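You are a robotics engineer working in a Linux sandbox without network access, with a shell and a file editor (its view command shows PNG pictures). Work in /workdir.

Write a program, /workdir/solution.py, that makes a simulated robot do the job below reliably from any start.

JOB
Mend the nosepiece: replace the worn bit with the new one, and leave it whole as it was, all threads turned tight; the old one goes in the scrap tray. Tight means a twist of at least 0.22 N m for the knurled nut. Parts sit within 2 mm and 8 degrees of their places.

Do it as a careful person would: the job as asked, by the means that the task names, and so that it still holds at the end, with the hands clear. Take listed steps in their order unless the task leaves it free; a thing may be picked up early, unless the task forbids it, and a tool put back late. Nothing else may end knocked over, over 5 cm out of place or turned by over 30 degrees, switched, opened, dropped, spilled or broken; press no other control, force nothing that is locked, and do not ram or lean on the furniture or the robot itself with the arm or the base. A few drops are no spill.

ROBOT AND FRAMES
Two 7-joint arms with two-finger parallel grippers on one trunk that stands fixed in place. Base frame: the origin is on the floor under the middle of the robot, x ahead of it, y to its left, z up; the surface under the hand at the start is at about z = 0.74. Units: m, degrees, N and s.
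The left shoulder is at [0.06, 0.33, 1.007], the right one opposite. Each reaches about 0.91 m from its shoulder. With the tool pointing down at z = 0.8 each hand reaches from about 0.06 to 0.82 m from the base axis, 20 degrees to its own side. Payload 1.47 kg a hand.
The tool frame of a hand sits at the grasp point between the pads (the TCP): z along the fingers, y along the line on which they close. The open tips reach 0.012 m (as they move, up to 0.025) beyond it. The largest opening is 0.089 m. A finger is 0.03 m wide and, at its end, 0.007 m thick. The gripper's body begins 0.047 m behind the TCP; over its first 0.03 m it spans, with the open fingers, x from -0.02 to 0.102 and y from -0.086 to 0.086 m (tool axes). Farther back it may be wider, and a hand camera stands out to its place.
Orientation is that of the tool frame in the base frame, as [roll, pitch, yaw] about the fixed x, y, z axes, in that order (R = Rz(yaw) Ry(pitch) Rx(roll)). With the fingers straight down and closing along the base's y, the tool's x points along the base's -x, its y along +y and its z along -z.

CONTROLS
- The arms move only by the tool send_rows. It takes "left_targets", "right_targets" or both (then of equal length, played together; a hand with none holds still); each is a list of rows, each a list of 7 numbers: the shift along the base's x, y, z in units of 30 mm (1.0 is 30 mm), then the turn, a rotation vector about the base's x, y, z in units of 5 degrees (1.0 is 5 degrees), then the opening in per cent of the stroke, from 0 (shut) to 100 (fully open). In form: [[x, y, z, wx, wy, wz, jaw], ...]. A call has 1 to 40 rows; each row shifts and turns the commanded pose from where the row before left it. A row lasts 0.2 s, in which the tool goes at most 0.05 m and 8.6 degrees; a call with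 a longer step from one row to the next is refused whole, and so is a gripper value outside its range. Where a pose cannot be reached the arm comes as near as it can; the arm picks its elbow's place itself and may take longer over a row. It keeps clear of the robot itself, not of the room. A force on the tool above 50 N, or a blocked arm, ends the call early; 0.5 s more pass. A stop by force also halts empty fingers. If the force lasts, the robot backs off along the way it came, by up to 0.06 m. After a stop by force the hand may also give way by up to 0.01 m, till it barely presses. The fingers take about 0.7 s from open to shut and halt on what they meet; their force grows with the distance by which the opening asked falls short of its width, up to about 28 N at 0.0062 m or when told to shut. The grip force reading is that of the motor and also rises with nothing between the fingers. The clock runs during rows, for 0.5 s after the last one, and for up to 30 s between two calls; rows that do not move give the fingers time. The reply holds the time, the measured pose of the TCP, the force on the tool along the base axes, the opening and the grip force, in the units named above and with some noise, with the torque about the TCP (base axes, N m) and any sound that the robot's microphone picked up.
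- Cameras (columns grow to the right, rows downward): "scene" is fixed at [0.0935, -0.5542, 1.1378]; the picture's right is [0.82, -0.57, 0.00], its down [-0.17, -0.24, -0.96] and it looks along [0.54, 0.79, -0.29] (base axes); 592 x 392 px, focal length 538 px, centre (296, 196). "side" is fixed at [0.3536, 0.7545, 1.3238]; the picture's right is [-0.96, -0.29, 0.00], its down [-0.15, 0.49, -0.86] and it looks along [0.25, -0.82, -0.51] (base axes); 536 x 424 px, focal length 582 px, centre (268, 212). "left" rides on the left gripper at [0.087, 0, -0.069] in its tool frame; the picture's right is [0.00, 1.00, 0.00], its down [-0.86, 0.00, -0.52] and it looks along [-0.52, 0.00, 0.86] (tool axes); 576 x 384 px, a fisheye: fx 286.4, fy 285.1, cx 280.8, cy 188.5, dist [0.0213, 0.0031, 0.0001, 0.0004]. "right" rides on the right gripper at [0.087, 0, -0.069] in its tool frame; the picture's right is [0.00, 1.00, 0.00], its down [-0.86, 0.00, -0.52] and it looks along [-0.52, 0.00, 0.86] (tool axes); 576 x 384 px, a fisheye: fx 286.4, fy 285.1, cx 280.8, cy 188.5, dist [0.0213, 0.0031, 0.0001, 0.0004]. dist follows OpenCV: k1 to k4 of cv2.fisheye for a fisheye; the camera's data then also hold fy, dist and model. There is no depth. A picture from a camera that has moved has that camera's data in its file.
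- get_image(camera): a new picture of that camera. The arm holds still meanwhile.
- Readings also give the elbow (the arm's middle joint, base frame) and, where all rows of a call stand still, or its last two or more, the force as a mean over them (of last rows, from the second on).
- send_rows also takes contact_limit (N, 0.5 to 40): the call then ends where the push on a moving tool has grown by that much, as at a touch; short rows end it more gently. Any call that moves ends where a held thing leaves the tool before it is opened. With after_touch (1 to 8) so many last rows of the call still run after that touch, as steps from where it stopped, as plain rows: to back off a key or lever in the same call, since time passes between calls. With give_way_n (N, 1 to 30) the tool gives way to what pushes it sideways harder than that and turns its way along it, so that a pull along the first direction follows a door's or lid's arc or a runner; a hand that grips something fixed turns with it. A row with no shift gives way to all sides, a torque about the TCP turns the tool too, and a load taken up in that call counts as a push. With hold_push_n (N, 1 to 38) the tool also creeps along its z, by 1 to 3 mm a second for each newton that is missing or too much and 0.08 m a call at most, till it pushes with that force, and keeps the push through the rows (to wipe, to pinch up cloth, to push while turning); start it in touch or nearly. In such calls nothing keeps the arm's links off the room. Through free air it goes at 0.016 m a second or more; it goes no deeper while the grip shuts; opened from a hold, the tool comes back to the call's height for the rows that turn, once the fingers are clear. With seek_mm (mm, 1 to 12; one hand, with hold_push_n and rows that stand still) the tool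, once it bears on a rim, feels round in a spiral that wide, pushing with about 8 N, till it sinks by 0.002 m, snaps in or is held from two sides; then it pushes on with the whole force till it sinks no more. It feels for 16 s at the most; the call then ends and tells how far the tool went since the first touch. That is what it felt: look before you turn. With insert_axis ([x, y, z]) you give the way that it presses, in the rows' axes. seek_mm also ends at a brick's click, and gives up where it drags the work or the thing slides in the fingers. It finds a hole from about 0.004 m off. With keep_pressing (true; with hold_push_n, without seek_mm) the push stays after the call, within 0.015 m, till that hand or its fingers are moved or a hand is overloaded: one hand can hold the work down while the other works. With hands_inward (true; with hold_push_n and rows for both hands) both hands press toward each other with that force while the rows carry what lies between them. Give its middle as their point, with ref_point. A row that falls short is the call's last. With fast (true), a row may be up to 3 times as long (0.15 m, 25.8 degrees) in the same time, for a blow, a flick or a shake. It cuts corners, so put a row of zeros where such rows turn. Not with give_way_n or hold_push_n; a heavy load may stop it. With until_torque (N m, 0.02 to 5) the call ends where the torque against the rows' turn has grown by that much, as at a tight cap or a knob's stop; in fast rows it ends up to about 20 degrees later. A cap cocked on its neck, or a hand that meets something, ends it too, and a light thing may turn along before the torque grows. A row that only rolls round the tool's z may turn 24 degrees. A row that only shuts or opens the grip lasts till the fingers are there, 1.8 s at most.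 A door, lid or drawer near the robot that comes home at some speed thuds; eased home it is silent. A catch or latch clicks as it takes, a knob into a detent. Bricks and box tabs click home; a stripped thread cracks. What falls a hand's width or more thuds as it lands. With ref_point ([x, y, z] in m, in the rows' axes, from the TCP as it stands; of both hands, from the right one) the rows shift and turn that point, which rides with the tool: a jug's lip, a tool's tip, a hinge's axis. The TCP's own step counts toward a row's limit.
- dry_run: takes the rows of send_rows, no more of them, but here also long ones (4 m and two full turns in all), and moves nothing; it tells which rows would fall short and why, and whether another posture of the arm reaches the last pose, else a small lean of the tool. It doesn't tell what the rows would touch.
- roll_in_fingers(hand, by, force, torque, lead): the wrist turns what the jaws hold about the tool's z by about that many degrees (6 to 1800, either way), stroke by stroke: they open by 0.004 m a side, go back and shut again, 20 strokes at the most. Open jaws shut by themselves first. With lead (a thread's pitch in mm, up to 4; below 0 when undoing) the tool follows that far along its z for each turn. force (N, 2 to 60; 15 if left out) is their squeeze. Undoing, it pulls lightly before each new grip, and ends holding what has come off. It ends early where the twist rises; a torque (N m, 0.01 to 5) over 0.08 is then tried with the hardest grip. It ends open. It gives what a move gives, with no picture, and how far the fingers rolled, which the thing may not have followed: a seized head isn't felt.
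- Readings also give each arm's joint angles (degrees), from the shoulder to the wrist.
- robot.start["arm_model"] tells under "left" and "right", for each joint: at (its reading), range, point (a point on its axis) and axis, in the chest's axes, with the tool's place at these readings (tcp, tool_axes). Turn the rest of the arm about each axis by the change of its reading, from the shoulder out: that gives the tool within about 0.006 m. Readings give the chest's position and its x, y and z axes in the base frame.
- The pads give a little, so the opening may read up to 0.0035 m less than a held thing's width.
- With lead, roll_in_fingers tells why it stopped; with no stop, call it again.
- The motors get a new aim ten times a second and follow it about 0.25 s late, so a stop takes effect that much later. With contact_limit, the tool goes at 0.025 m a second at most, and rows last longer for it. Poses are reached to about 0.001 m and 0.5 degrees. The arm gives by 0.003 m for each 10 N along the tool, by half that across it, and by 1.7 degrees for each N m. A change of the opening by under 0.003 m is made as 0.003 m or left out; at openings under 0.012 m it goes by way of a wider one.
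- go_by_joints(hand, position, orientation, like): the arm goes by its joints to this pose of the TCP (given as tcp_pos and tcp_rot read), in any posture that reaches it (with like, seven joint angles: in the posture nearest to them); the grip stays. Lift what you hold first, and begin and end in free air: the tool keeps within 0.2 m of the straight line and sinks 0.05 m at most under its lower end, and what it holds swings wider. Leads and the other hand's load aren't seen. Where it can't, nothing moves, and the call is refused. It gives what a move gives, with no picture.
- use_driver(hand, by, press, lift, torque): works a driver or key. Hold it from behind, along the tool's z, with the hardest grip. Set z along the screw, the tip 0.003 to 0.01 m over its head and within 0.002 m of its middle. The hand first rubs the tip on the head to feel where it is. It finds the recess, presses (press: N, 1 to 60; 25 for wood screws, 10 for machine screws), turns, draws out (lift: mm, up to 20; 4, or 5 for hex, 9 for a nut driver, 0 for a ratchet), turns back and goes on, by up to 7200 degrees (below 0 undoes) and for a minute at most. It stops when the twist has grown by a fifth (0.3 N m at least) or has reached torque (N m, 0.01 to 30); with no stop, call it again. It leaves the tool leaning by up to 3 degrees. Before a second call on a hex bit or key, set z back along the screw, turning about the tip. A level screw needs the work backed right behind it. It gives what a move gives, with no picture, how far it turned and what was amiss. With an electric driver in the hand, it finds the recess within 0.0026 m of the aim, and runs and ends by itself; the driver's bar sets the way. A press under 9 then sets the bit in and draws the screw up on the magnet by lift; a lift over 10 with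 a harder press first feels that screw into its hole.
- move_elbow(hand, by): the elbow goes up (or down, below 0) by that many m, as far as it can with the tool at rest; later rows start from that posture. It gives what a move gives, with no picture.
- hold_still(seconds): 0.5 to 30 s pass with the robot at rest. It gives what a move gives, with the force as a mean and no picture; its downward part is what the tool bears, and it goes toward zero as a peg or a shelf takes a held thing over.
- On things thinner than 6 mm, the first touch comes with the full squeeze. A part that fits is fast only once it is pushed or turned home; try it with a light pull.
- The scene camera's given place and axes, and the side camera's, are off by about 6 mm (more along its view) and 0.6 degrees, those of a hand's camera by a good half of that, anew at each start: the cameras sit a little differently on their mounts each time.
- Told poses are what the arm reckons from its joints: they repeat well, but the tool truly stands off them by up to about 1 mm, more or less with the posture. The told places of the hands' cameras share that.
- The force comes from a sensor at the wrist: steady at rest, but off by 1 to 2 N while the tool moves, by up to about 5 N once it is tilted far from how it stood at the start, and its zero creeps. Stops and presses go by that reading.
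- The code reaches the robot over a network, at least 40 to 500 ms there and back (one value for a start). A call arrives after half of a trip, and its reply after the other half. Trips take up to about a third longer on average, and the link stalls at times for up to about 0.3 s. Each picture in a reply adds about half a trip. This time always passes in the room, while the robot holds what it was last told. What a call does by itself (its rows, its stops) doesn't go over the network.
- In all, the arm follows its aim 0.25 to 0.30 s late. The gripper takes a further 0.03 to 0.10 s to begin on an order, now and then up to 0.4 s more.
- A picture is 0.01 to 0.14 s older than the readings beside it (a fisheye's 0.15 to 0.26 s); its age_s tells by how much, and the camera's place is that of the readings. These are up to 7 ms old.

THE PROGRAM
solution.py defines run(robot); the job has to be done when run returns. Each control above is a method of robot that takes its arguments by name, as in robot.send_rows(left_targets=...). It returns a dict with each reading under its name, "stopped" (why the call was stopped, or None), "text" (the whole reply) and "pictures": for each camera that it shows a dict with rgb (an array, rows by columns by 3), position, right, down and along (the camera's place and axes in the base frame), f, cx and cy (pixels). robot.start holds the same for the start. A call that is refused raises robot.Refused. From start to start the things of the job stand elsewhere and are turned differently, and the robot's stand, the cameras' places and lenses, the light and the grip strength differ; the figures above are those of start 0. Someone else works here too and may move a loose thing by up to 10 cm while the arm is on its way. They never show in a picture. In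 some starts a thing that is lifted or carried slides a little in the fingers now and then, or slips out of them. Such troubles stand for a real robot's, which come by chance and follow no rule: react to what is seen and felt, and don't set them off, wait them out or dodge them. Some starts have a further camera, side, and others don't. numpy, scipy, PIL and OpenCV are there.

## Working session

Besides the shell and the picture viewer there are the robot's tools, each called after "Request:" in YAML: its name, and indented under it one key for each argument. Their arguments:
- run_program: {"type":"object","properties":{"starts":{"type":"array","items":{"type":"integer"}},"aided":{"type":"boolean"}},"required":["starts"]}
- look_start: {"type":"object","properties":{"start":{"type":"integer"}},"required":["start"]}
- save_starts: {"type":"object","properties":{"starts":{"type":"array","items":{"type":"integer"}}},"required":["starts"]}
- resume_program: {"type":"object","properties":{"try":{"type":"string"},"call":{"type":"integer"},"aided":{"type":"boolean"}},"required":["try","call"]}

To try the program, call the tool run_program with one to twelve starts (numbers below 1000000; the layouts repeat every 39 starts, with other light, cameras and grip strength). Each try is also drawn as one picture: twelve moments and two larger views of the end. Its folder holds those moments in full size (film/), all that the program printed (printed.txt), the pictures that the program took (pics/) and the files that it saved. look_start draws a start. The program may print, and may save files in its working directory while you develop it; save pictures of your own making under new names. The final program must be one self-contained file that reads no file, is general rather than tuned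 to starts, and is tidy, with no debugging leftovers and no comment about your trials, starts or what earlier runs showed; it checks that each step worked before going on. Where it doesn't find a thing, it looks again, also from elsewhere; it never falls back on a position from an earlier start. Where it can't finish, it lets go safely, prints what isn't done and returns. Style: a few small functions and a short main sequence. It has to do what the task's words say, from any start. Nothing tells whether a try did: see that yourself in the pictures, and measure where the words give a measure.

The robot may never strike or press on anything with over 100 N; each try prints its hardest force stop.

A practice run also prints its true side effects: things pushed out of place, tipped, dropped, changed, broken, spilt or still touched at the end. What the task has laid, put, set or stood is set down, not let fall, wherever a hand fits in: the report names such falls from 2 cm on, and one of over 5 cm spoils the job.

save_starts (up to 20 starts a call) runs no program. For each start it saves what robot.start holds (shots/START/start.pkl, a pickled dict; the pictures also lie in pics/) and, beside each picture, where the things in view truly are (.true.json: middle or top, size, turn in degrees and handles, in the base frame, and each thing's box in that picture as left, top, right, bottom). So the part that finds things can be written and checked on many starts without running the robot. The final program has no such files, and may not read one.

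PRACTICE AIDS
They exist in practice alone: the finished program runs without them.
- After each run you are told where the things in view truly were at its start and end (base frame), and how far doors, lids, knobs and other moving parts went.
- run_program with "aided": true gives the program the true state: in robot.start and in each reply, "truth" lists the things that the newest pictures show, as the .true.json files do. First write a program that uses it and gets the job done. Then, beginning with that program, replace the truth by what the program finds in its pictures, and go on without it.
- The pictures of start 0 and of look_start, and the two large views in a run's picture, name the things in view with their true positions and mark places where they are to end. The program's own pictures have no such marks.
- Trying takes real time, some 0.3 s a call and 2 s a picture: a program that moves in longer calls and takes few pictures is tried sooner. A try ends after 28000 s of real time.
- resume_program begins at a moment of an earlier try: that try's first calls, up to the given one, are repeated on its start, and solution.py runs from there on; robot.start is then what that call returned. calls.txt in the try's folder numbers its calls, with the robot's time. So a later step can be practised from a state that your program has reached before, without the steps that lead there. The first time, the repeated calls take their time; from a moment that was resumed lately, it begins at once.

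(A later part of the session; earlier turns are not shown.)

```bash
cd /workdir; cat > lg.sh <<'E'
#!/bin/bash
f=$(find /workdir/runs/$1 -name log.txt | head -1); cat $f | sed "s/stopped in row [0-9]* (left hand): //; s/; the commanded pose [^\"']*//; s/the force on the tool changed by as much as was asked/TOUCH/; s/contact_limit/cl/; s/  */ /2g"
E
chmod +x lg.sh; wc -l p?_*.py; ./lg.sh 025_start0 | cut -c1-200
```

```text
  101 p1_head.py
  249 p2_vision.py
  109 p3_hand.py
  519 p4_job.py
  978 total
 > survey
   #1 3.0 0r [0.3959, 0.2407, 1.1274] [0.1 0.1 0. ] F [-0.2, -0.1, 0.1] Tz 0.01 op 0.0889 0.0 
   #2 5.3 8r [0.5202, 0.1008, 1.0207] [ 0.2 -0. 0.1] F [0.1, 0.4, 0.1] Tz 0.0 op 0.0889 0.0 
   #3 6.2 1r [0.5197, 0.1001, 1.02] [0.1 0.2 0. ] F [0.0, 0.1, -0.3] Tz 0.0 op 0.0889 0.1 
   #5 8.2 5r [0.6289, 0.1037, 0.9602] [0.1 0. 0. ] F [-0.4, -0.2, 0.2] Tz 0.0 op 0.0889 0.1 
   #6 9.0 1r [0.6287, 0.104, 0.9603] [0.1 0.2 0. ] F [-0.2, 0.1, 0.0] Tz 0.0 op 0.0889 0.1 
   #8 11.1 6r [0.6287, 0.1037, 0.9605] [120.4 -0.1 0.1] F [-0.7, 0.2, 0.3] Tz 0.0 op 0.0889 0.0 
   #9 12.0 1r [0.6287, 0.1039, 0.9603] [120.2 -0.1 0.1] F [0.0, 0.1, 0.1] Tz 0.0 op 0.0889 0.0 
   #11 14.1 6r [0.6286, 0.1038, 0.9605] [240. -0. -0.2] F [-0.3, 0.4, -0.3] Tz 0.0 op 0.0889 0.1 
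   #12 15.0 1r [0.6289, 0.1041, 0.9601] [240. -0. -0.2] F [-0.2, -0.1, 0.1] Tz 0.0 op 0.0889 0.0 
   > feel_top jaw head
     #14 22.2 31r [0.6353, 0.1043, 0.9599] [-0. 0.1 -0.2] F [-0.2, 0.1, 0.2] Tz 0.0 op 0.0 22.9 
     #15 23.1 1r [0.6353, 0.1043, 0.9599] [ 0.2 0.1 -0.2] F [-0.3, 0.3, 0.0] Tz -0.01 op 0.0 23.2 
     #16 27.1 24r cl=2.5 [0.6351, 0.1045, 0.9176] [ 0.2 0. -0.2] F [-0.2, 0.2, 0.9] Tz 0.0 op 0.0 22.4 ["TOUCH's line, as far along as the tool go"]
     #17 27.9 1r [0.6337, 0.104, 0.9218] [ 0.2 0.1 -0.2] F [0.0, 0.2, 0.3] Tz 0.0 op 0.0 23.0 
   < feel_top 0.8926 
   > feed_heading 0.8926
     #18 29.1 2r [0.6339, 0.1048, 0.9594] [ 0.2 0.1 -0.2] F [-0.2, 0.4, 0.0] Tz -0.01 op 0.0 23.0 
     #19 30.6 1r [0.634, 0.1044, 0.9594] [0. 0.3 0.2] F [-0.1, 0.2, 0.1] Tz 0.0 op 0.0889 0.1 
     #20 31.5 1r [0.634, 0.1045, 0.9594] [0. 0.3 0.2] F [-0.1, -0.1, 0.2] Tz 0.0 op 0.0889 0.1 
     #22 33.5 6r [0.6343, 0.1051, 0.9594] [120.3 -0.3 0.1] F [0.0, 0.2, 0.7] Tz 0.0 op 0.0889 0.1 
     #23 34.4 1r [0.634, 0.1046, 0.9593] [119.9 -0.4 0. ] F [0.1, 0.2, 0.3] Tz 0.0 op 0.0889 0.1 
     #25 36.5 6r [0.6342, 0.1045, 0.9597] [240. 0.1 -0. ] F [-0.4, 0.0, 0.4] Tz -0.01 op 0.0889 0.0 
     #26 37.3 1r [0.6342, 0.1048, 0.9596] [239.9 0.1 -0.1] F [-0.2, 0.4, 0.1] Tz 0.0 op 0.0889 0.2 
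   < feed_heading 0.0 jaw head [0.641, 0.105, 0.872] y-90.0 t0 @37.3
SURVEY [0.634 0.1049] 0.1398671389280509 0.7395999999999999 [-0.0001 0.0027 -0.0042 -0.0017 0.0019 0.0012] 0.0 [162. 154. 128.] guide tube [0.633, 0.105, 0.835] y-90.0 t0 @37.3
 > take_off jaw head
   > feel_top jaw head
     #28 40.5 11r [0.6335, 0.1042, 0.96] [-0.1 0.1 -0.1] F [0.1, 0.4, 0.4] Tz 0.0 op 0.0 22.7 
     #29 41.4 1r [0.634, 0.1047, 0.9595] [0. 0.2 0. ] F [0.1, -0.1, -0.1] Tz 0.0 op 0.0 22.5 
     #30 45.3 17r cl=2.5 [0.6346, 0.1046, 0.9173] [0. 0.1 0. ] F [0.1, 0.1, 0.7] Tz 0.0 op 0.0 22.1 ["TOUCH's line, as far along as the tool go"]
     #31 46.2 1r [0.6335, 0.1054, 0.9215] [0. 0.2 0. ] F [-0.1, 0.2, -0.1] Tz 0.0 op 0.0 23.0 
   < feel_top 0.8923 
   > feed_heading 0.8923
     #32 47.3 2r [0.633, 0.1052, 0.9598] [0. 0.2 0. ] F [-0.2, 0.1, 0.1] Tz -0.01 op 0.0 22.3 
     #33 48.1 1r [0.6345, 0.105, 0.9593] [-0. -0.2 0.2] F [0.2, 0.3, 1.0] Tz -0.01 op 0.088 0.5 
     #34 49.0 1r [0.6341, 0.1042, 0.9596] [-0. -0.1 0.2] F [0.1, 0.0, 0.0] Tz 0.01 op 0.0889 0.1 
     #36 51.0 6r [0.6342, 0.1047, 0.9598] [120.1 -0.3 -0.1] F [0.0, 0.1, -0.1] Tz -0.01 op 0.0889 0.0 
     #37 51.9 1r [0.6341, 0.1045, 0.9597] [119.8 -0.3 -0.1] F [-0.2, -0.1, 0.0] Tz -0.01 op 0.0889 0.1 
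     #39 53.9 6r [0.6344, 0.1047, 0.9598] [240.2 0.2 -0. ] F [0.3, -0.1, 0.1] Tz -0.01 op 0.0889 0.0 
     #40 54.8 1r [0.634, 0.1043, 0.9595] [239.9 0.2 -0.1] F [0.0, 0.1, 0.2] Tz 0.0 op 0.0889 0.1 
   < feed_heading 0.0 jaw head [0.641, 0.105, 0.871] y-90.0 t0 @54.8
   > close_on jaw head [0.634 0.1049 0.8783] [0. 0. 0.] 0.022
     #42 58.0 11r [0.6338, 0.1046, 0.9598] [-0.3 0.1 -0. ] F [0.0, -0.2, 0.3] Tz 0.01 op 0.0381 0.0 
     #43 58.8 1r [0.6339, 0.1047, 0.9597] [0. 0.1 0.1] F [0.0, 0.0, 0.2] Tz 0.0 op 0.0381 0.0 
     #44 63.7 21r cl=3 [0.6339, 0.1051, 0.8771] [0. 0.1 0.1] F [0.1, -0.1, 0.1] Tz 0.0 op 0.0381 0.1 
     #45 65.0 1r [0.6338, 0.1055, 0.8773] [0. 0.1 0.1] F [-0.5, 1.6, 0.4] Tz 0.01 op 0.022 28.0 
   < close_on True 
   #46 67.0 7r [0.6335, 0.1051, 0.9029] [0. 0.1 0.1] F [0.3, 0.2, -0.6] Tz 0.0 op 0.022 27.8 ['heard: pop']
   #47 68.9 6r [0.6336, 0.1051, 0.9593] [0. 0. 0.] F [0.0, -0.2, -0.6] Tz 0.0 op 0.022 27.9 
   #48 69.8 1r [0.6335, 0.1049, 0.9593] [0. 0.1 0.1] F [0.1, -0.1, -0.5] Tz 0.0 op 0.022 27.7 
   > free_spot [0.504 0.3149]
     #49 73.1 13r [0.5039, 0.314, 0.9594] [0. 0.1 0. ] F [0.0, -0.2, -0.6] Tz 0.01 op 0.022 28.2 
     #50 73.9 1r [0.5039, 0.3141, 0.9593] [0. 0.1 0.1] F [-0.3, 0.1, -0.6] Tz 0.0 op 0.022 28.3 
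   < free_spot [0.504 0.3149] 
   > set_down [0.504 0.3149]
     #52 75.0 1r [0.504, 0.3141, 0.9593] [0. 0.1 0.1] F [-0.1, 0.1, -0.6] Tz 0.0 op 0.022 28.0 
     #53 77.1 7r [0.5033, 0.3145, 0.8277] [0. 0.1 0.1] F [0.1, 0.1, -0.2] Tz 0.0 op 0.022 27.8 
     #54 82.3 27r cl=2.5 [0.5034, 0.314, 0.7669] [0. 0.1 0.1] F [-0.1, 0.2, 0.2] Tz 0.01 op 0.022 27.7 ["TOUCH's line, as far along as the tool go"]
     #55 83.8 1r [0.5034, 0.314, 0.767] [0. 0.1 0.1] F [-0.1, 0.1, 0.2] Tz 0.0 op 0.0381 0.1 
     #56 86.5 10r [0.5035, 0.3146, 0.9597] [0. 0.1 0. ] F [0.0, -0.1, 0.1] Tz 0.0 op 0.0381 0.0 
 > take_off knurled nut
   > feel_top knurled nut
     #57 89.0 9r [0.6345, 0.1053, 0.9597] [ 0.1 -0.1 0.1] F [0.4, 0.2, 0.0] Tz 0.01 op 0.0299 0.1 
     #58 89.8 1r [0.6339, 0.1046, 0.9602] [ 0. 0.1 -0. ] F [0.2, 0.1, -0.2] Tz 0.0 op 0.0299 0.1 
     #59 98.4 39r cl=2.5 [0.6347, 0.1043, 0.8478] [ 0. 0.1 -0. ] F [-0.2, -0.1, 0.4] Tz 0.0 op 0.0299 0.0 ["TOUCH's line, as far along as the tool go"]
     #60 99.3 1r [0.6334, 0.1051, 0.8518] [0. 0.1 0.1] F [0.1, 0.0, -0.3] Tz 0.0 op 0.0299 0.0 
   < feel_top 0.8228 
   > close_on knurled nut [0.634 0.1049 0.8338] [0. 0. 0.] 0.036
     #61 100.4 1r [0.6334, 0.1051, 0.8519] [0. 0.1 0.1] F [-0.1, -0.1, 0.0] Tz 0.0 op 0.0519 0.1 
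     #62 102.1 5r cl=3 [0.6333, 0.1054, 0.8336] [0. 0.1 0.1] F [0.0, 0.1, -0.1] Tz 0.01 op 0.0519 0.0 
     #63 104.1 1r [0.6333, 0.1054, 0.8341] [-0. -0.3 0.3] F [-0.5, 0.4, 1.0] Tz 0.03 op 0.0361 27.4 
   < close_on True 
   > unscrew
     #64 107.3 13r [0.6338, 0.1054, 0.8348] [180.2 0.4 -0.3] F [0.9, -0.5, 0.0] Tz -0.03 op 0.0361 27.7 
     #65 108.5 5r cl=5 [0.6338, 0.1054, 0.8348] [180.1 0.4 -0.3] F [1.5, -1.8, -1.2] Tz -0.03 op 0.0361 27.5 ["TOUCH's line, as far along as the tool got"]
     #66 109.6 1r [0.6338, 0.1054, 0.8349] [180.1 0.4 -0.3] F [0.1, 0.0, 0.1] Tz 0.0 op 0.0464 0.1 
     #67 111.9 8r [0.6334, 0.1043, 0.8336] [-0.4 -0. -0.3] F [-0.1, -0.1, 0.0] Tz 0.01 op 0.046 0.1 
     #68 113.5 1r [0.6332, 0.1055, 0.8342] [-0.3 0.1 -0.2] F [-2.1, 1.8, 0.7] Tz 0.02 op 0.0361 27.2 
     #69 116.8 13r [0.634, 0.1054, 0.8348] [180.1 -0.1 -0. ] F [1.0, 2.6, -1.4] Tz -0.04 op 0.0361 27.8 
     #70 118.0 6r cl=5 [0.634, 0.1054, 0.8348] [180.2 -0.1 -0. ] F [1.2, -0.2, -0.2] Tz 0.02 op 0.0361 27.5 ["TOUCH's line, as far along as the tool got"]
     #71 119.1 1r [0.6336, 0.1046, 0.8351] [180.1 -0.1 -0. ] F [0.1, -0.1, -0.2] Tz 0.0 op 0.046 0.0 
     #72 121.4 8r [0.6336, 0.1041, 0.8351] [-0.3 -0.1 -0.4] F [-0.3, 0.2, 0.1] Tz 0.0 op 0.046 0.1 
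     #73 123.0 1r [0.6337, 0.1054, 0.8347] [-0.1 -0.2 -0.1] F [-2.3, 2.6, 0.4] Tz 0.0 op 0.0361 27.8 
     #74 126.6 13r [0.6338, 0.1053, 0.8358] [179.9 -0.3 0.2] F [-1.7, 2.5, 0.1] Tz -0.04 op 0.0361 27.8 
     #75 128.0 6r cl=5 [0.6338, 0.1053, 0.8358] [179.9 -0.3 0.2] F [0.0, 2.7, -0.1] Tz -0.03 op 0.0361 27.4 ["TOUCH's line, as far along as the tool got"]
     #76 129.1 1r [0.6337, 0.104, 0.8356] [179.8 -0.2 0.1] F [-0.3, 0.1, 0.0] Tz -0.01 op 0.046 0.0 
     #77 131.4 8r [0.6337, 0.1038, 0.8356] [-0.1 -0.3 -0.1] F [-0.3, -0.2, 0.1] Tz 0.0 op 0.046 0.0 
     #78 133.5 1r [0.6337, 0.1053, 0.8363] [-0. -0.3 0.1] F [-1.0, 2.4, 0.8] Tz 0.01 op 0.0361 28.3 
     #79 136.8 13r [0.6336, 0.1055, 0.8371] [179.8 0.1 -0.1] F [-1.8, 3.9, 1.0] Tz -0.03 op 0.0361 28.2 
     #80 138.2 6r cl=5 [0.6336, 0.1055, 0.8371] [179.9 0.1 -0.1] F [-2.4, 4.0, -1.0] Tz -0.03 op 0.0361 28.0 ["TOUCH's line, as far along as the tool got"]
     #81 140.1 1r [0.6336, 0.1055, 0.8372] [179.9 0.1 -0.2] F [0.1, 0.0, -0.1] Tz 0.0 op 0.046 0.1 
     #82 142.3 8r [0.6335, 0.1028, 0.8363] [-0.2 -0.3 -0.2] F [-0.3, -0.1, -0.1] Tz 0.0 op 0.046 0.1 
     #83 144.0 1r [0.6341, 0.1053, 0.8364] [ 0.2 -0. 0.2] F [-0.4, 3.4, 0.7] Tz -0.01 op 0.0361 27.5 
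     #84 147.2 13r [0.6334, 0.1055, 0.8372] [180.2 -0.2 0.2] F [-3.2, 6.0, 1.0] Tz -0.03 op 0.0361 27.4 
     #85 148.6 6r cl=5 [0.6334, 0.1056, 0.8372] [180.3 -0.2 0.1] F [-2.1, 4.0, 0.3] Tz -0.03 op 0.0361 27.6 ["TOUCH's line, as far along as the tool got"]
     #86 150.1 1r [0.6334, 0.1055, 0.8373] [180.3 -0.2 0.1] F [0.0, -0.1, -0.4] Tz 0.0 op 0.046 0.2 
     #87 152.4 8r [0.6346, 0.1029, 0.8363] [-0.1 -0.2 -0.1] F [0.4, 0.5, -0.4] Tz 0.0 op 0.046 0.1 
     #88 154.0 1r [0.6349, 0.1053, 0.8366] [ 0.1 -0.5 0.4] F [-2.9, 6.1, 1.5] Tz -0.03 op 0.0361 27.2 
     #89 157.3 13r [0.6329, 0.1054, 0.8373] [179.7 -0.1 0.2] F [-5.0, 5.7, 1.1] Tz -0.04 op 0.0361 27.8 
     #90 158.8 6r cl=5 [0.6329, 0.1055, 0.8374] [179.8 -0.1 0.1] F [-0.1, 0.8, -0.1] Tz -0.01 op 0.0361 27.4 ["TOUCH's line, as far along as the tool got"]
     #91 159.8 1r [0.6329, 0.1054, 0.8374] [179.8 -0.1 0.1] F [0.0, -0.1, -0.1] Tz 0.0 op 0.046 0.1 
     #92 162.1 8r [0.6336, 0.1045, 0.8367] [ 0.1 -0.1 -0.2] F [-0.2, -0.1, -0.4] Tz 0.0 op 0.046 0.1 
     #93 163.8 1r [0.6336, 0.1054, 0.8374] [ 0.3 -0.2 -0. ] F [-2.6, 3.0, 0.7] Tz -0.02 op 0.0361 27.7 
     #94 167.0 13r [0.6337, 0.1049, 0.8383] [180.2 -0.2 0.1] F [0.1, 2.0, 0.0] Tz -0.01 op 0.0356 27.4 
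     #95 168.9 6r cl=5 [0.6333, 0.1044, 0.8488] [180.1 -0.1 0.1] F [0.0, 0.1, -0.5] Tz -0.01 op 0.0356 26.7 
   #96 172.0 12r [0.6336, 0.1047, 0.9603] [180.1 -0.1 0.1] F [0.1, 0.3, -0.7] Tz -0.01 op 0.0352 25.8 
   #97 174.3 8r [0.6334, 0.1045, 0.9602] [0.3 0.2 0.1] F [-0.3, 0.1, -0.7] Tz -0.01 op 0.0352 26.1 
   > free_spot [0.504 0.1749]
     #98 176.5 8r [0.504, 0.1747, 0.9607] [0.4 0.2 0. ] F [-0.4, 0.3, -0.5] Tz -0.01 op 0.0352 26.1 
     #99 177.4 1r [0.5042, 0.1746, 0.9607] [0.3 0.1 0. ] F [0.1, -0.1, -0.8] Tz 0.0 op 0.0352 26.7 
   < free_spot [0.504 0.1749] 
   > set_down [0.504 0.1749]
     #101 178.5 1r [0.5043, 0.1748, 0.9606] [0.4 0.1 0. ] F [0.0, -0.1, -0.8] Tz 0.0 op 0.0352 26.8 
     #102 180.7 8r [0.5034, 0.1745, 0.8025] [0.3 0.1 0.1] F [-0.2, 0.1, -0.5] Tz -0.01 op 0.0352 26.6 
     #103 184.2 18r cl=2.5 [0.5044, 0.1753, 0.7679] [0.4 0.1 0.1] F [0.2, 0.1, 0.3] Tz 0.0 op 0.0352 26.6 ["TOUCH's line, as far along as the tool go"]
     #104 185.2 1r [0.5044, 0.1753, 0.7678] [0.4 0.1 0.1] F [-0.1, -0.1, -0.1] Tz 0.0 op 0.0508 0.0 
     #105 187.9 10r [0.5034, 0.175, 0.9601] [0.4 0.1 0. ] F [0.0, 0.3, -0.1] Tz -0.01 op 0.0508 0.2 
 > take_off guide tube
   > feel_top guide tube
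     #106 189.6 5r [0.6337, 0.1041, 0.9596] [-0.1 -0.2 -0.2] F [-0.1, -0.3, -0.1] Tz -0.02 op 0.0088 0.0 
     #107 190.4 1r [0.6339, 0.1045, 0.9601] [-0.1 -0. -0.2] F [0.2, 0.0, 0.0] Tz -0.01 op 0.0088 0.1 
     #108 196.5 28r cl=2.5 [0.634, 0.1047, 0.887] [-0.1 -0.1 -0.2] F [-0.3, -0.1, 0.6] Tz 0.0 op 0.0088 0.0 ["TOUCH's line, as far along as the tool go"]
     #109 197.4 1r [0.6341, 0.105, 0.8912] [-0.1 -0. -0.2] F [0.0, 0.1, -0.2] Tz -0.01 op 0.0088 0.1 
   < feel_top 0.862 
   > close_on guide tube [0.634 0.1049 0.851 ] [0. 0. 0.] 0.0187
     #110 198.4 1r [0.6341, 0.105, 0.891] [-0.1 -0. -0.2] F [-0.1, 0.1, -0.1] Tz -0.01 op 0.0348 0.0 
     #111 201.3 11r cl=3 [0.6345, 0.1046, 0.8511] [-0.1 -0. -0.2] F [-0.2, 0.3, -0.1] Tz 0.0 op 0.0348 0.1 
     #112 202.6 1r [0.6346, 0.1047, 0.8512] [-0.1 -0. -0.2] F [0.3, 0.3, 0.2] Tz 0.0 op 0.0187 28.1 
   < close_on True 
   > draw_tube
     #113 208.0 24r [0.6344, 0.1052, 0.8801] [179.9 -0.3 -0.1] F [-0.2, -0.1, -0.8] Tz -0.01 op 0.0187 27.8 
     #114 213.3 23r [0.6338, 0.1051, 0.8959] [-0.2 0.1 0.1] F [-0.2, -0.2, -1.4] Tz -0.01 op 0.0187 28.2 
     > spring_stayed
       #115 214.2 1r [0.6337, 0.1049, 0.896] [-0.2 0.2 0.2] F [-0.2, 0.1, -0.8] Tz -0.01 op 0.0187 27.5 
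     < spring_stayed False return spring [0.634, 0.105, 0.845] y150.0 t3 @214.2
     > insert [0.634 0.1049 0.851 ]
       #117 217.4 16r cl=3 [0.6348, 0.1046, 0.8677] [-0.1 0.2 0.2] F [0.1, 0.1, 0.8] Tz -0.01 op 0.0187 27.7 ["TOUCH's line, as far along as the tool go"]
       #118 222.7 5r hold_push_n=6 seek_mm=2.5 [0.6348, 0.1064, 0.8511] [-0.1 -0.4 -0.4] F [-0.2, -0.8, 0.4] Tz -0.01 op 0.0187 28.1 ['the left tool went since the first touch: [0.0005, 0.0016, -0.016
     #119 228.2 24r [0.6346, 0.1044, 0.8806] [179.9 0.1 -0.1] F [-0.3, -0.1, -1.0] Tz -0.01 op 0.0187 27.9 
     #120 233.4 23r [0.6342, 0.1036, 0.8959] [-0.1 0.1 0.2] F [-0.1, -0.2, -0.9] Tz -0.01 op 0.0187 27.9 
     > spring_stayed
       #121 234.3 1r [0.6343, 0.1038, 0.8961] [0. 0.1 0.2] F [0.0, 0.0, -0.9] Tz -0.01 op 0.0187 28.4 
     < spring_stayed True return spring [0.633, 0.105, 0.82] y150.0 t0 @234.3
   #123 236.5 7r [0.6346, 0.1035, 0.9599] [0. 0.1 0.2] F [0.1, 0.2, -0.8] Tz -0.02 op 0.0187 27.6 
   #124 237.4 1r [0.6348, 0.1036, 0.9596] [0. 0.1 0.2] F [-0.2, 0.1, -0.8] Tz -0.02 op 0.0187 27.9 
   > free_spot [0.504 0.2449]
     #125 240.1 10r [0.5043, 0.245, 0.9593] [ 0. 0. -0.1] F [-0.2, -0.1, -0.9] Tz -0.01 op 0.0187 27.8 
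     #126 241.0 1r [0.5047, 0.2452, 0.9597] [ 0.1 -0.1 -0.1] F [-0.2, 0.0, -0.8] Tz -0.01 op 0.0187 28.0 
   < free_spot [0.504 0.2449] 
   > set_down [0.504 0.2449]
     #128 242.1 1r [0.5047, 0.2452, 0.9597] [ 0.1 -0.1 -0.1] F [-0.1, -0.1, -1.0] Tz 0.0 op 0.0187 28.2 
     #129 244.1 7r [0.5051, 0.2452, 0.8386] [ 0. -0.1 -0.1] F [-0.1, -0.2, -0.8] Tz -0.01 op 0.0187 28.0 
     #130 248.9 30r cl=2.5 [0.505, 0.2448, 0.7832] [ 0. 0. -0.1] F [-0.1, -0.1, 0.4] Tz 0.0 op 0.0187 27.3 ["TOUCH's line, as far along as the tool go"]
     #131 250.0 1r [0.5049, 0.2448, 0.7831] [ 0. 0. -0.1] F [0.0, 0.1, 0.0] Tz 0.0 op 0.0343 0.1 
     #132 252.4 9r [0.5047, 0.2454, 0.9599] [ 0. 0. -0.2] F [-0.3, 0.0, -0.2] Tz -0.01 op 0.0343 0.0 
 > take_off return spring
   > feel_top return spring
     #133 254.5 7r [0.6336, 0.1054, 0.9588] [ 0.1 -0.1 -0.1] F [0.0, 0.1, -0.6] Tz -0.01 op 0.0088 0.0 
     #134 255.4 1r [0.6331, 0.1052, 0.9592] [ 0. 0. -0.1] F [-0.2, 0.0, -0.1] Tz -0.01 op 0.0088 0.1 
     #135 263.7 38r cl=2.5 [0.6339, 0.1051, 0.8555] [ 0. 0. -0.1] F [-0.4, 0.1, 0.2] Tz 0.01 op 0.0088 0.0 ["TOUCH's line, as far along as the tool go"]
     #136 264.6 1r [0.6338, 0.1052, 0.8596] [ 0. 0. -0.1] F [-0.3, -0.2, -0.2] Tz -0.01 op 0.0088 0.1 
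   < feel_top 0.8305 
   > close_on return spring [0.634 0.1049 0.845 ] [0. 0. 0.] 0.012
     #137 265.6 1r [0.6338, 0.1053, 0.8595] [ 0. 0. -0.1] F [-0.2, 0.0, 0.0] Tz 0.0 op 0.0275 0.1 
     #138 267.1 4r cl=3 [0.6335, 0.1045, 0.845] [ 0. 0. -0.1] F [-0.4, -0.1, -0.1] Tz -0.01 op 0.0275 0.1 
     #139 268.1 1r [0.6335, 0.1044, 0.8451] [0. 0.3 0.3] F [-0.2, 0.0, -0.2] Tz -0.01 op 0.0121 27.9 
   < close_on True 
   #140 270.2 7r [0.634, 0.1048, 0.8704] [0. 0.3 0.3] F [-0.1, -0.2, -0.2] Tz -0.02 op 0.0121 28.6 
   #141 272.7 9r [0.6334, 0.1044, 0.9592] [0. 0.2 0.3] F [-0.2, -0.1, -0.5] Tz -0.01 op 0.0121 28.1 
   #142 273.6 1r [0.6335, 0.1045, 0.9593] [0. 0.3 0.3] F [-0.1, 0.1, -0.1] Tz -0.01 op 0.0121 27.9 
   > free_spot [0.504 0.1049]
     #143 275.6 7r [0.5047, 0.1054, 0.9599] [0.1 0.3 0.3] F [0.0, 0.1, 0.0] Tz -0.01 op 0.0121 28.1 
     #144 276.5 1r [0.5041, 0.1045, 0.959] [0. 0.3 0.3] F [-0.3, -0.2, 0.0] Tz -0.01 op 0.0121 28.0 
   < free_spot [0.504 0.1049] 
   > set_down [0.504 0.1049]
     #146 277.6 1r [0.5041, 0.1045, 0.9591] [0. 0.3 0.3] F [-0.1, -0.1, -0.1] Tz -0.01 op 0.0121 27.8 
     #147 279.9 8r [0.5039, 0.1038, 0.8068] [0. 0.3 0.2] F [-0.2, -0.1, -0.2] Tz -0.01 op 0.0121 28.4 
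     #148 283.0 20r cl=2.5 [0.5035, 0.1048, 0.7766] [0. 0.3 0.3] F [-0.2, -0.1, 0.4] Tz -0.01 op 0.0121 27.9 ["TOUCH's line, as far along as the tool go"]
     #149 284.1 1r [0.5034, 0.1048, 0.7766] [0. 0.3 0.3] F [-0.3, 0.1, -0.1] Tz -0.01 op 0.0279 0.2 
     #150 286.7 10r [0.5041, 0.1045, 0.9598] [0. 0.3 0.2] F [-0.2, 0.2, -0.3] Tz -0.01 op 0.0279 0.1 
 > scrap_worn_bit
   > feel_top worn bit
     #151 288.4 5r [0.6339, 0.1049, 0.9584] [-0.1 -0.4 -0.2] F [-0.2, -0.2, -0.3] Tz -0.01 op 0.0 22.5 
     #152 289.3 1r [0.634, 0.1049, 0.9596] [-0.1 -0.2 -0.2] F [-0.4, -0.5, -0.3] Tz -0.01 op 0.0 23.0 
     #153 294.4 22r cl=2.5 [0.6347, 0.1046, 0.9024] [-0.1 -0.2 -0.2] F [-0.1, -0.1, 0.7] Tz -0.01 op 0.0 22.9 ["TOUCH's line, as far along as the tool go"]
     #154 295.2 1r [0.6337, 0.1057, 0.9064] [-0.1 -0.2 -0.2] F [-0.2, -0.3, -0.3] Tz -0.01 op 0.0 22.5 
   < feel_top 0.8774 
   > close_on worn bit [0.6227 0.1049 0.8487] [ 0. 45. 0.] 0.006
     #155 296.5 3r [0.6337, 0.1054, 0.9592] [-0.1 -0.2 -0.2] F [-0.1, -0.1, -0.5] Tz -0.01 op 0.0 22.8 
     #156 298.4 6r [0.6214, 0.1044, 0.9588] [ 0. 44.8 0.1] F [-0.5, 1.1, 0.3] Tz -0.09 op 0.022 0.1 
     #157 299.3 1r [0.6221, 0.1047, 0.9592] [ 0.1 44.7 0.2] F [-0.5, 1.1, 0.9] Tz -0.09 op 0.022 0.1 
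     #158 305.5 28r cl=3 [0.6226, 0.1042, 0.8476] [ 0.1 44.8 0.2] F [-0.6, 1.3, 1.1] Tz -0.1 op 0.022 0.1 
     #159 306.6 1r [0.6227, 0.1045, 0.8471] [ 0. 44.7 0.1] F [-0.3, 1.6, 1.3] Tz -0.1 op 0.0059 27.4 
   < close_on True 
   #160 308.7 7r [0.6222, 0.1045, 0.8725] [ 0. 44.7 0.1] F [-0.7, 1.4, 0.5] Tz -0.12 op 0.0059 27.0 
   #161 311.2 9r [0.6219, 0.1046, 0.9591] [ 0. 44.7 0.1] F [-0.7, 1.1, 0.6] Tz -0.08 op 0.0059 27.0 
   > find_tray
     #162 314.1 10r [0.5352, -0.0648, 0.9592] [30.3 0. -0.2] F [-0.5, -0.4, 0.0] Tz -0.01 op 0.0059 27.4 
     #163 315.1 1r [0.5355, -0.0645, 0.959] [30.3 0. -0.2] F [-0.5, -0.3, -0.4] Tz -0.01 op 0.0059 27.1 
   < find_tray [ 0.543 -0.0951] scrap tray [0.543, -0.095, 0.754] y-90.0 t0 @315.1
   #165 319.5 17r [0.5372, -0.0858, 0.9583] [119.8 19.9 -35. ] F [0.0, 0.3, -0.5] Tz 0.0 op 0.0059 27.3 
   > set_down [ 0.5378 -0.0862]
     #166 320.4 1r [0.5374, -0.0859, 0.9588] [119.8 19.9 -35. ] F [0.0, 0.1, -0.3] Tz 0.01 op 0.0059 27.7 
     #167 322.1 5r [0.538, -0.0859, 0.8665] [119.8 19.9 -35. ] F [-0.3, 0.0, -0.2] Tz 0.04 op 0.0059 27.7 
     #168 329.3 39r cl=2.5 [0.5381, -0.086, 0.7726] [119.8 19.9 -35. ] F [-0.2, 0.2, 0.5] Tz 0.03 op 0.0059 27.4 ["TOUCH's line, as far along as the tool go"]
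     #169 330.4 1r [0.538, -0.086, 0.7729] [119.7 19.8 -35. ] F [-0.8, 0.0, 0.8] Tz 0.03 op 0.022 0.0 
     #170 333.1 10r [0.5381, -0.0859, 0.9597] [119.8 19.8 -34.9] F [-0.1, -0.1, -0.1] Tz 0.02 op 0.022 0.1 
   > find worn bit
     #171 337.8 21r [0.5379, -0.0854, 0.9596] [12.3 2. -3.9] F [-0.5, -0.1, -0.1] Tz -0.01 op 0.0889 0.1 
     ! find Trouble('the arm does not reach its pose')
   ! scrap_worn_bit Trouble('the arm does not reach its pose')
SAY Stopped: the arm does not reach its pose. Not done: lay the worn bit in the scrap tray; put on the new bit; put on the return spring; put on the guide tube; put on the knurled nut; tighten the nut
 > withdraw
   #172 340.8 12r [0.4495, 0.2506, 0.9594] [-0.2 0.3 -0.4] F [-0.7, -0.1, -0.2] Tz -0.02 op 0.0889 0.0 
```

```bash
cd /workdir && ls && cat build.sh && cat p1_head.py
```

```text
build.sh
data2.py
dev.py
exp1.py
last.sh
lg.sh
lib0.py
lib1.py
lib2.py
main.py
ov.py
p1_head.py
p2_vision.py
p3_hand.py
p4_job.py
pics
run2.py
runs
shots
show.py
solution.py
start0
t1.py
t2.py
t3.py
t4.py
t5.py
t6.py
tools.py
v
v1a.py
v2a.py
vis.py
vis1.py
vis2.py
#!/bin/bash
cd /workdir; cat p1_head.py p2_vision.py p3_hand.py p4_job.py > main.py
if [ "$1" = final ]; then cp main.py solution.py; else cat main.py dev.py $1 > solution.py; fi
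python3 -c "import ast;ast.parse(open('solution.py').read())"; python3 -c "
from main import *
print(rotation(attitude()).as_euler('xyz',degrees=True), rotation(attitude(30,20,0)).as_matrix().round(2))"; wc -l main.py
"""Replaces the worn bit of the nosepiece with the left hand, guided by its camera and by touch.

The jaw head, nut, guide tube and spring come off and are stood on the bench; the worn bit goes
into the scrap tray, the new one into the nose, and the parts go back in reverse order.
Lengths are in metres and angles in degrees.
"""
from dataclasses import dataclass
from itertools import product

import cv2
import numpy as np
from scipy.optimize import least_squares
from scipy.spatial.transform import Rotation

UP = np.array([0.0, 0.0, 1.0])
STROKE = 0.089          # widest opening of the fingers
FINGER = 0.025          # the nearly shut fingertips reach this far beyond the TCP
SHOULDER = np.array([0.06, 0.33])
BOLTS = np.array([[0.04, 0.05], [0.04, -0.05], [-0.04, -0.05], [-0.04, 0.05]])   # from the nose's axis
PLATE = 0.012           # top of the fixture's plate, over the bench
TRAVEL = 0.22           # height of the TCP over the bench at which a load clears the nose
TIP_DIRECTION = -100    # where the fingers point when they are laid level to stand a part up
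TRIES = 6


class Trouble(Exception):
    """A step cannot be finished."""


class Slipped(Trouble):
    """The load has left the fingers."""


@dataclass(frozen=True)
class Part:
    name: str
    material: str
    profile: tuple      # cylinders (from, to, radius) along its axis, from the foot up
    length: float
    width: float        # across the place where it is gripped
    hold: float         # height of the TCP over its foot when it is gripped upright
    seat: float         # height of its foot over the bench when it is in the nose
    feeler: float       # opening at which the fingertips rest on its top

    @property
    def radius(self):
        return max(radius for _, _, radius in self.profile)

    @property
    def middle(self):
        """Half the height of its coloured body."""
        return self.profile[-1][1] / 2


BIT_PROFILE = ((0, 0.05, 0.003), (0.01, 0.013, 0.0055), (0.05, 0.082, 0.002))
TUBE_PROFILE = ((0, 0.042, 0.0093), (0.01, 0.013, 0.0125), (0.042, 0.054, 0.007))
JAW_HEAD = Part('jaw head', 'brass', ((0, 0.025, 0.011),), 0.043, 0.022, 0.029, 0.110, 0.0)
NUT = Part('knurled nut', 'black', ((0, 0.018, 0.018),), 0.018, 0.036, 0.029, 0.069, 0.030)
TUBE = Part('guide tube', 'steel', TUBE_PROFILE, 0.054, 0.0187, 0.043, 0.068, 0.009)
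SPRING = Part('return spring', 'blue', ((0, 0.022, 0.006),), 0.022, 0.012, 0.0365, 0.069, 0.009)
WORN_BIT = Part('worn bit', 'dark', BIT_PROFILE, 0.082, 0.006, 0.050, 0.056, 0.0)
NEW_BIT = Part('new bit', 'brass', BIT_PROFILE, 0.082, 0.006, 0.050, 0.056, 0.0)


# ---------------------------------------------------------------- geometry

def toward(angle):
    return np.array([np.cos(np.radians(angle)), np.sin(np.radians(angle))])


def bearing(xy):
    return np.degrees(np.arctan2(xy[1], xy[0]))


def turned(xy, angle):
    return np.asarray(xy) @ np.array([toward(angle), toward(angle + 90)])


def wrapped(angle, middle):
    return middle + (angle - middle + 180) % 360 - 180


def distance(a, b):
    return np.linalg.norm(np.subtract(a[:2], b[:2]))


def grid(middle, half, step, z):
    """Level grid of points: rows run along x, columns along y."""
    line = np.arange(-round(half / step), round(half / step) + 1) * step
    x, y = np.meshgrid(middle[0] + line, middle[1] + line, indexing='ij')
    return np.stack([x, y, np.full_like(x, z)], -1)


def blur(image, sigma):
    return cv2.GaussianBlur(image, (0, 0), sigma)


def ramp(value, zero, one):
    return np.clip((value - zero) / (one - zero), 0, 1)
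```

```bash
cd /workdir && cat p2_vision.py
```

```text
# ---------------------------------------------------------------- seeing

class View:
    """A picture of the hand's fisheye camera; mount is the camera's shift and turn on its seat."""

    CLEAR_ROWS = 230    # the fingers hide what lies below

    def __init__(self, picture, mount, bench_colour):
        self.picture, self.bench_colour, self.maps = picture, bench_colour, {}
        self.rgb = picture['rgb'].astype(np.float32)
        self.set_mount(mount)

    def set_mount(self, mount):
        axes = np.array([self.picture[k] for k in ('right', 'down', 'along')])
        self.eye = self.picture['position'] + mount[:3] @ axes
        self.axes = axes.T @ Rotation.from_rotvec(mount[3:]).as_matrix()

    def pixels(self, points):
        lens, p = self.picture, (points - self.eye) @ self.axes
        radius = np.hypot(p[..., 0], p[..., 1]) + 1e-9
        angle = np.arctan2(radius, p[..., 2])
        scale = angle * np.polyval([*lens['dist'][::-1], 1], angle ** 2) / radius
        return p[..., :2] * scale[..., None] * [lens['f'], lens['fy']] + [lens['cx'], lens['cy']]

    def sees(self, points):
        u, v = np.moveaxis(self.pixels(points), -1, 0)
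        return (v > 0) & (v < self.CLEAR_ROWS) & (abs(u - self.picture['cx']) < 240)

    def sample(self, image, points):
        return cv2.remap(image, self.pixels(points).astype(np.float32), None, cv2.INTER_LINEAR)

    def shades(self, rgb):
        """Brightness, red over blue and red over green, as logarithms relative to the bench."""
        r, g, b = np.moveaxis(np.log((rgb + 4.0) / (self.bench_colour + 4)), -1, 0)
        return g, r - b, r - g

    def map_of(self, material):
        """How much each pixel looks like the material, from 0 to 1."""
        if material not in self.maps:
            light, warm, red = self.shades(blur(self.rgb, 0.7))
            grey = ramp(warm, -0.07, -0.21) * ramp(warm, -0.9, -0.7)
            redness = red / np.maximum(warm, 0.1)
            if material == 'steel':
                light_round, warm_round, _ = self.shades(cv2.medianBlur(self.picture['rgb'], 61))
                stands_out = np.maximum(ramp(warm_round, -0.22, -0.14), ramp(light - light_round, 0.05, 0.2))
                like = grey * ramp(light, -0.85, -0.6) * stands_out
            elif material == 'black':
                like = np.maximum(grey * ramp(light, -0.35, -0.6), ramp(light, -1.1, -1.4) * ramp(warm, 0.3, 0.1))
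            else:
                like = {'brass': ramp(warm, 0.1, 0.55) * ramp(redness, 0.75, 0.55),
                        'blue': ramp(warm, -0.5, -0.9),
                        'dark': ramp(light, -0.45, -0.85) * ramp(abs(warm), 0.7, 0.4),
                        'red': ramp(red, 0.3, 0.7) * ramp(redness, 0.6, 0.8),
                        'bench': ramp(abs(warm), 0.2, 0.1) * ramp(light, -1.0, -0.7)}[material]
            self.maps[material] = like.astype(np.float32)
        return self.maps[material]


def hull(views, material, points):
    """How much the points look like the material in every view that sees them."""
    seen = np.array([view.sees(points) for view in views])
    like = np.array([view.sample(view.map_of(material), points) for view in views])
    return np.where(seen, like, 1).min(0) * seen.any(0)


def dark_spots(plan, step):
    """How much darker each place of a plan view is than a ring round it."""
    light = np.log(plan.mean(2) + 8)
    soft = blur(light, 0.001 / step)
    ring = [np.roll(soft, np.round(toward(a) * 0.007 / step).astype(int), (0, 1)) for a in range(0, 360, 30)]
    return np.sort(ring, 0)[2] - blur(light, 0.002 / step)


def spot_fixture(view, middle, half, z, turns):
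    """The likeliest place of the plate's four bolts round a red body: score, [x, y] and turn."""
    points = grid(middle, half, 0.001, z)
    spots = cv2.dilate(np.clip(dark_spots(view.sample(view.rgb, points), 0.001), 0, 0.25), np.ones((3, 3)))
    body = blur(view.sample(view.rgb, points + 0.035 * UP), 4) + 8
    red = np.clip(np.log(body[..., 0] / body[..., 1]) - 0.2, 0, 0.3)
    found = []
    for turn in turns:
        shifts = np.round(turned(BOLTS, turn) / 0.001).astype(int)
        score = blur(red + sum(np.roll(spots, -shift, (0, 1)) for shift in shifts), 1)
        found.append((score.max(), points.reshape(-1, 3)[score.argmax(), :2], turn))
    return max(found, key=lambda f: f[0])


def bolt_pixel(view, xy, z):
    """The exact pixel of the bolt near a place, or None where it is hidden."""
    points = grid(xy, 0.016, 0.00025, z)
    plan = view.sample(view.rgb, points)
    spots = dark_spots(plan, 0.00025)[40:-40, 40:-40]
    middle = points[40:-40, 40:-40].reshape(-1, 3)[spots.argmax()]
    if spots.max() < 0.15 or not view.sees(middle):
        return None
    light = plan.mean(2)
    for _ in range(3):
        off = np.linalg.norm(points - middle, axis=-1)
        dark, bright = np.median(light[off < 0.0035]), np.median(light[(off > 0.006) & (off < 0.0075)])
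        weight = (ramp(light, bright * 0.75 + dark * 0.25, bright * 0.25 + dark * 0.75) + 1e-6) * (off < 0.006)
        middle = np.average(points.reshape(-1, 3), 0, weight.ravel())
    return view.pixels(middle)


def calibrate(views, xy, turn, z):
    """Fits the camera's mount and the fixture's place to the bolts: mount, [x, y], turn; or None."""
    marks = []
    for view in views:
        _, seen_at, _ = spot_fixture(view, xy, 0.09, z, [turn])
        marks += [(view, bolt, bolt_pixel(view, seen_at + turned(bolt, turn), z)) for bolt in BOLTS]
    marks = [mark for mark in marks if mark[2] is not None]

    def misfit(v):
        for view in views:
            view.set_mount(v[:6])
        errors = [view.pixels(np.r_[v[6:8] + turned(bolt, v[8]), z]) - pixel for view, bolt, pixel in marks]
        return np.r_[np.ravel(errors) / 0.4, v[:6] / [0.004, 0.004, 0.007, 0.007, 0.007, 0.007]]

    fit = least_squares(misfit, np.r_[np.zeros(6), xy, turn], loss='cauchy', x_scale=[0.001] * 8 + [0.3])
    good = np.linalg.norm(misfit(fit.x)[:-6].reshape(-1, 2), axis=1) < 2.5
    return (fit.x[:6], fit.x[6:8], fit.x[8]) if good.sum() >= 7 else None


@dataclass
class Pose:
    """Where a part is. Standing, its feed tube points along heading; lying, its top end does."""
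    part: Part
    values: np.ndarray  # the middle's x, y, z, then heading, tilt and roll
    match: float = 0.0

    @property
    def middle(self):
        return self.values[:3]

    @property
    def heading(self):
        return self.values[3]

    @property
    def upright(self):
        return self.values[4] < 45

    def place(self, points):
        """From the part's own axes, with the origin at its foot, into the base frame."""
        turn = Rotation.from_euler('ZYZ', self.values[3:], degrees=True).as_matrix()
        return (np.asarray(points) - UP * self.part.middle) @ turn.T + self.middle


def outline(part):
    """The part as convex pieces, each the points of two circles."""
    circle = np.array([[*toward(a), 0] for a in range(0, 360, 20)])
    pieces = [np.r_[circle * r + low * UP, circle * r + high * UP] for low, high, r in part.profile]
    if part is JAW_HEAD:
        disc = Rotation.from_euler('y', -45, degrees=True).apply(circle * 0.003)
        pieces.append(np.r_[disc + [0.009, 0, 0.022], disc + [0.025, 0, 0.007]])
    return np.array(pieces)


def overlap(view, material, pieces):
    """Intersection over union of the pieces' silhouette with the material in and round it."""
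    pixels, like = view.pixels(pieces), view.map_of(material)
    low = np.maximum(pixels.min((0, 1)).astype(int) - 7, 0)
    high = np.minimum(pixels.max((0, 1)).astype(int) + 8, (like.shape[1], view.CLEAR_ROWS))
    like = like[low[1]:high[1], low[0]:high[0]]
    if min(like.shape) < 2:
        return 0.0
    fine = np.zeros(np.multiply(like.shape, 4), np.uint8)
    for piece in pixels:
        cv2.fillConvexPoly(fine, cv2.convexHull(np.round((piece - low) * 4 + 1.5).astype(np.int32)), 255)
    shape = cv2.resize(fine, like.shape[::-1], interpolation=cv2.INTER_AREA) / np.float32(255)
    common = (shape * like).sum()
    return common / (shape.sum() + (like * cv2.dilate(shape, np.ones((13, 13)))).sum() - common + 1e-6)


def refined(views, pose, steps, rounds, floor=0.0):
    """Moves a pose, in steps that halve from round to round, to where its silhouettes fit best."""
    part, pieces = pose.part, outline(pose.part)
    views = [view for view in views if view.sees(pose.middle)]

    def scored(values):
        shape = Pose(part, values).place(pieces)
        return Pose(part, values, sum(overlap(v, part.material, shape) for v in views) / max(len(views), 1))

    def possible(trial):
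        return abs(trial.values[4] - 90 * (not pose.upright)) < 20 and trial.middle[2] > floor

    best = scored(pose.values)
    for size, _, move in product(0.5 ** np.arange(rounds), range(2), np.diag(steps)[np.nonzero(steps)]):
        for step in (move * size, -move * size):
            while (trial := scored(best.values + step)).match > best.match + 1e-4 and possible(trial):
                best = trial
    return best


def blobs(views, material, xy, half, bench):
    """Middles and long axes of the patches of a material that the views agree on."""
    for height in (0.006, 0.02, 0.05):
        points = grid(xy, half, 0.0015, bench + height)
        count, labels, stats, _ = cv2.connectedComponentsWithStats(np.uint8(hull(views, material, points) > 0.4))
        for label in range(1, count):
            if 4 <= stats[label, cv2.CC_STAT_AREA] <= 1300:
                patch = points[labels == label][:, :2]
                yield patch.mean(0), bearing(np.linalg.eigh(np.cov(patch.T))[1][:, 1])


def guesses(part, xy, axis, bench):
    """The ways in which a part may stand or lie at a place."""
    headings = axis + np.arange(0, 360, 45)
    poses = [(part.middle, heading, 0, 0) for heading in (headings if part is JAW_HEAD else [0])]
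    poses += product([part.radius], headings, [90], (-76, 76) if part is JAW_HEAD else [0])
    return [Pose(part, np.array([*xy, bench + 0.002 + z, *angles])) for z, *angles in poses]


def locate(views, part, xy, half, bench, ruled_out):
    """The pose that best explains the views, or None."""
    def improved(pose, rounds):
        heading = 12 if part is JAW_HEAD or not pose.upright else 0
        tilt = 0 if pose.upright else 6
        steps = [0.002, 0.002, 0.003, heading, tilt, 2 * tilt * (part is JAW_HEAD)]
        return refined(views, pose, steps, rounds, bench + (part.middle if pose.upright else part.radius) - 0.004)

    poses = [pose for middle, axis in blobs(views, part.material, xy, half, bench) if not ruled_out(middle)
             for pose in guesses(part, middle, axis, bench)]
    for rounds, keep in ((0, 24), (1, 5), (4, 1)):
        poses = [improved(pose, rounds) for pose in poses]
        poses = sorted((p for p in poses if not ruled_out(p.middle)), key=lambda p: -p.match)[:keep]
    return poses[0] if poses else None


def upside_down(views, nut):
    """Whether a standing nut shows its wide bore."""
    def light(radius):
        ring = nut.place([[[*toward(a) * radius, NUT.length] for a in range(0, 360, 15)]])
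        return np.median([view.sample(view.rgb, ring) for view in views])
    return light(0.0118) < 0.7 * light(0.0158)


def spot_tray(view, xy, bench):
    """The middle of the largest red patch, the sides of its rectangle and the first side's heading; or None."""
    points = grid(xy, 0.3, 0.002, bench + 0.028)
    red = cv2.morphologyEx(np.uint8(hull([view], 'red', points) > 0.5), cv2.MORPH_CLOSE, np.ones((7, 7)))
    patches = cv2.findContours(red, cv2.RETR_EXTERNAL, cv2.CHAIN_APPROX_SIMPLE)[0]
    patch = max(patches, key=cv2.contourArea, default=None)
    if patch is None or cv2.contourArea(patch) < 750:
        return None
    middle, sides, heading = cv2.minAreaRect(np.float32(points[patch[:, 0, 1], patch[:, 0, 0], :2]))
    return np.array(middle), np.array(sides), heading
```

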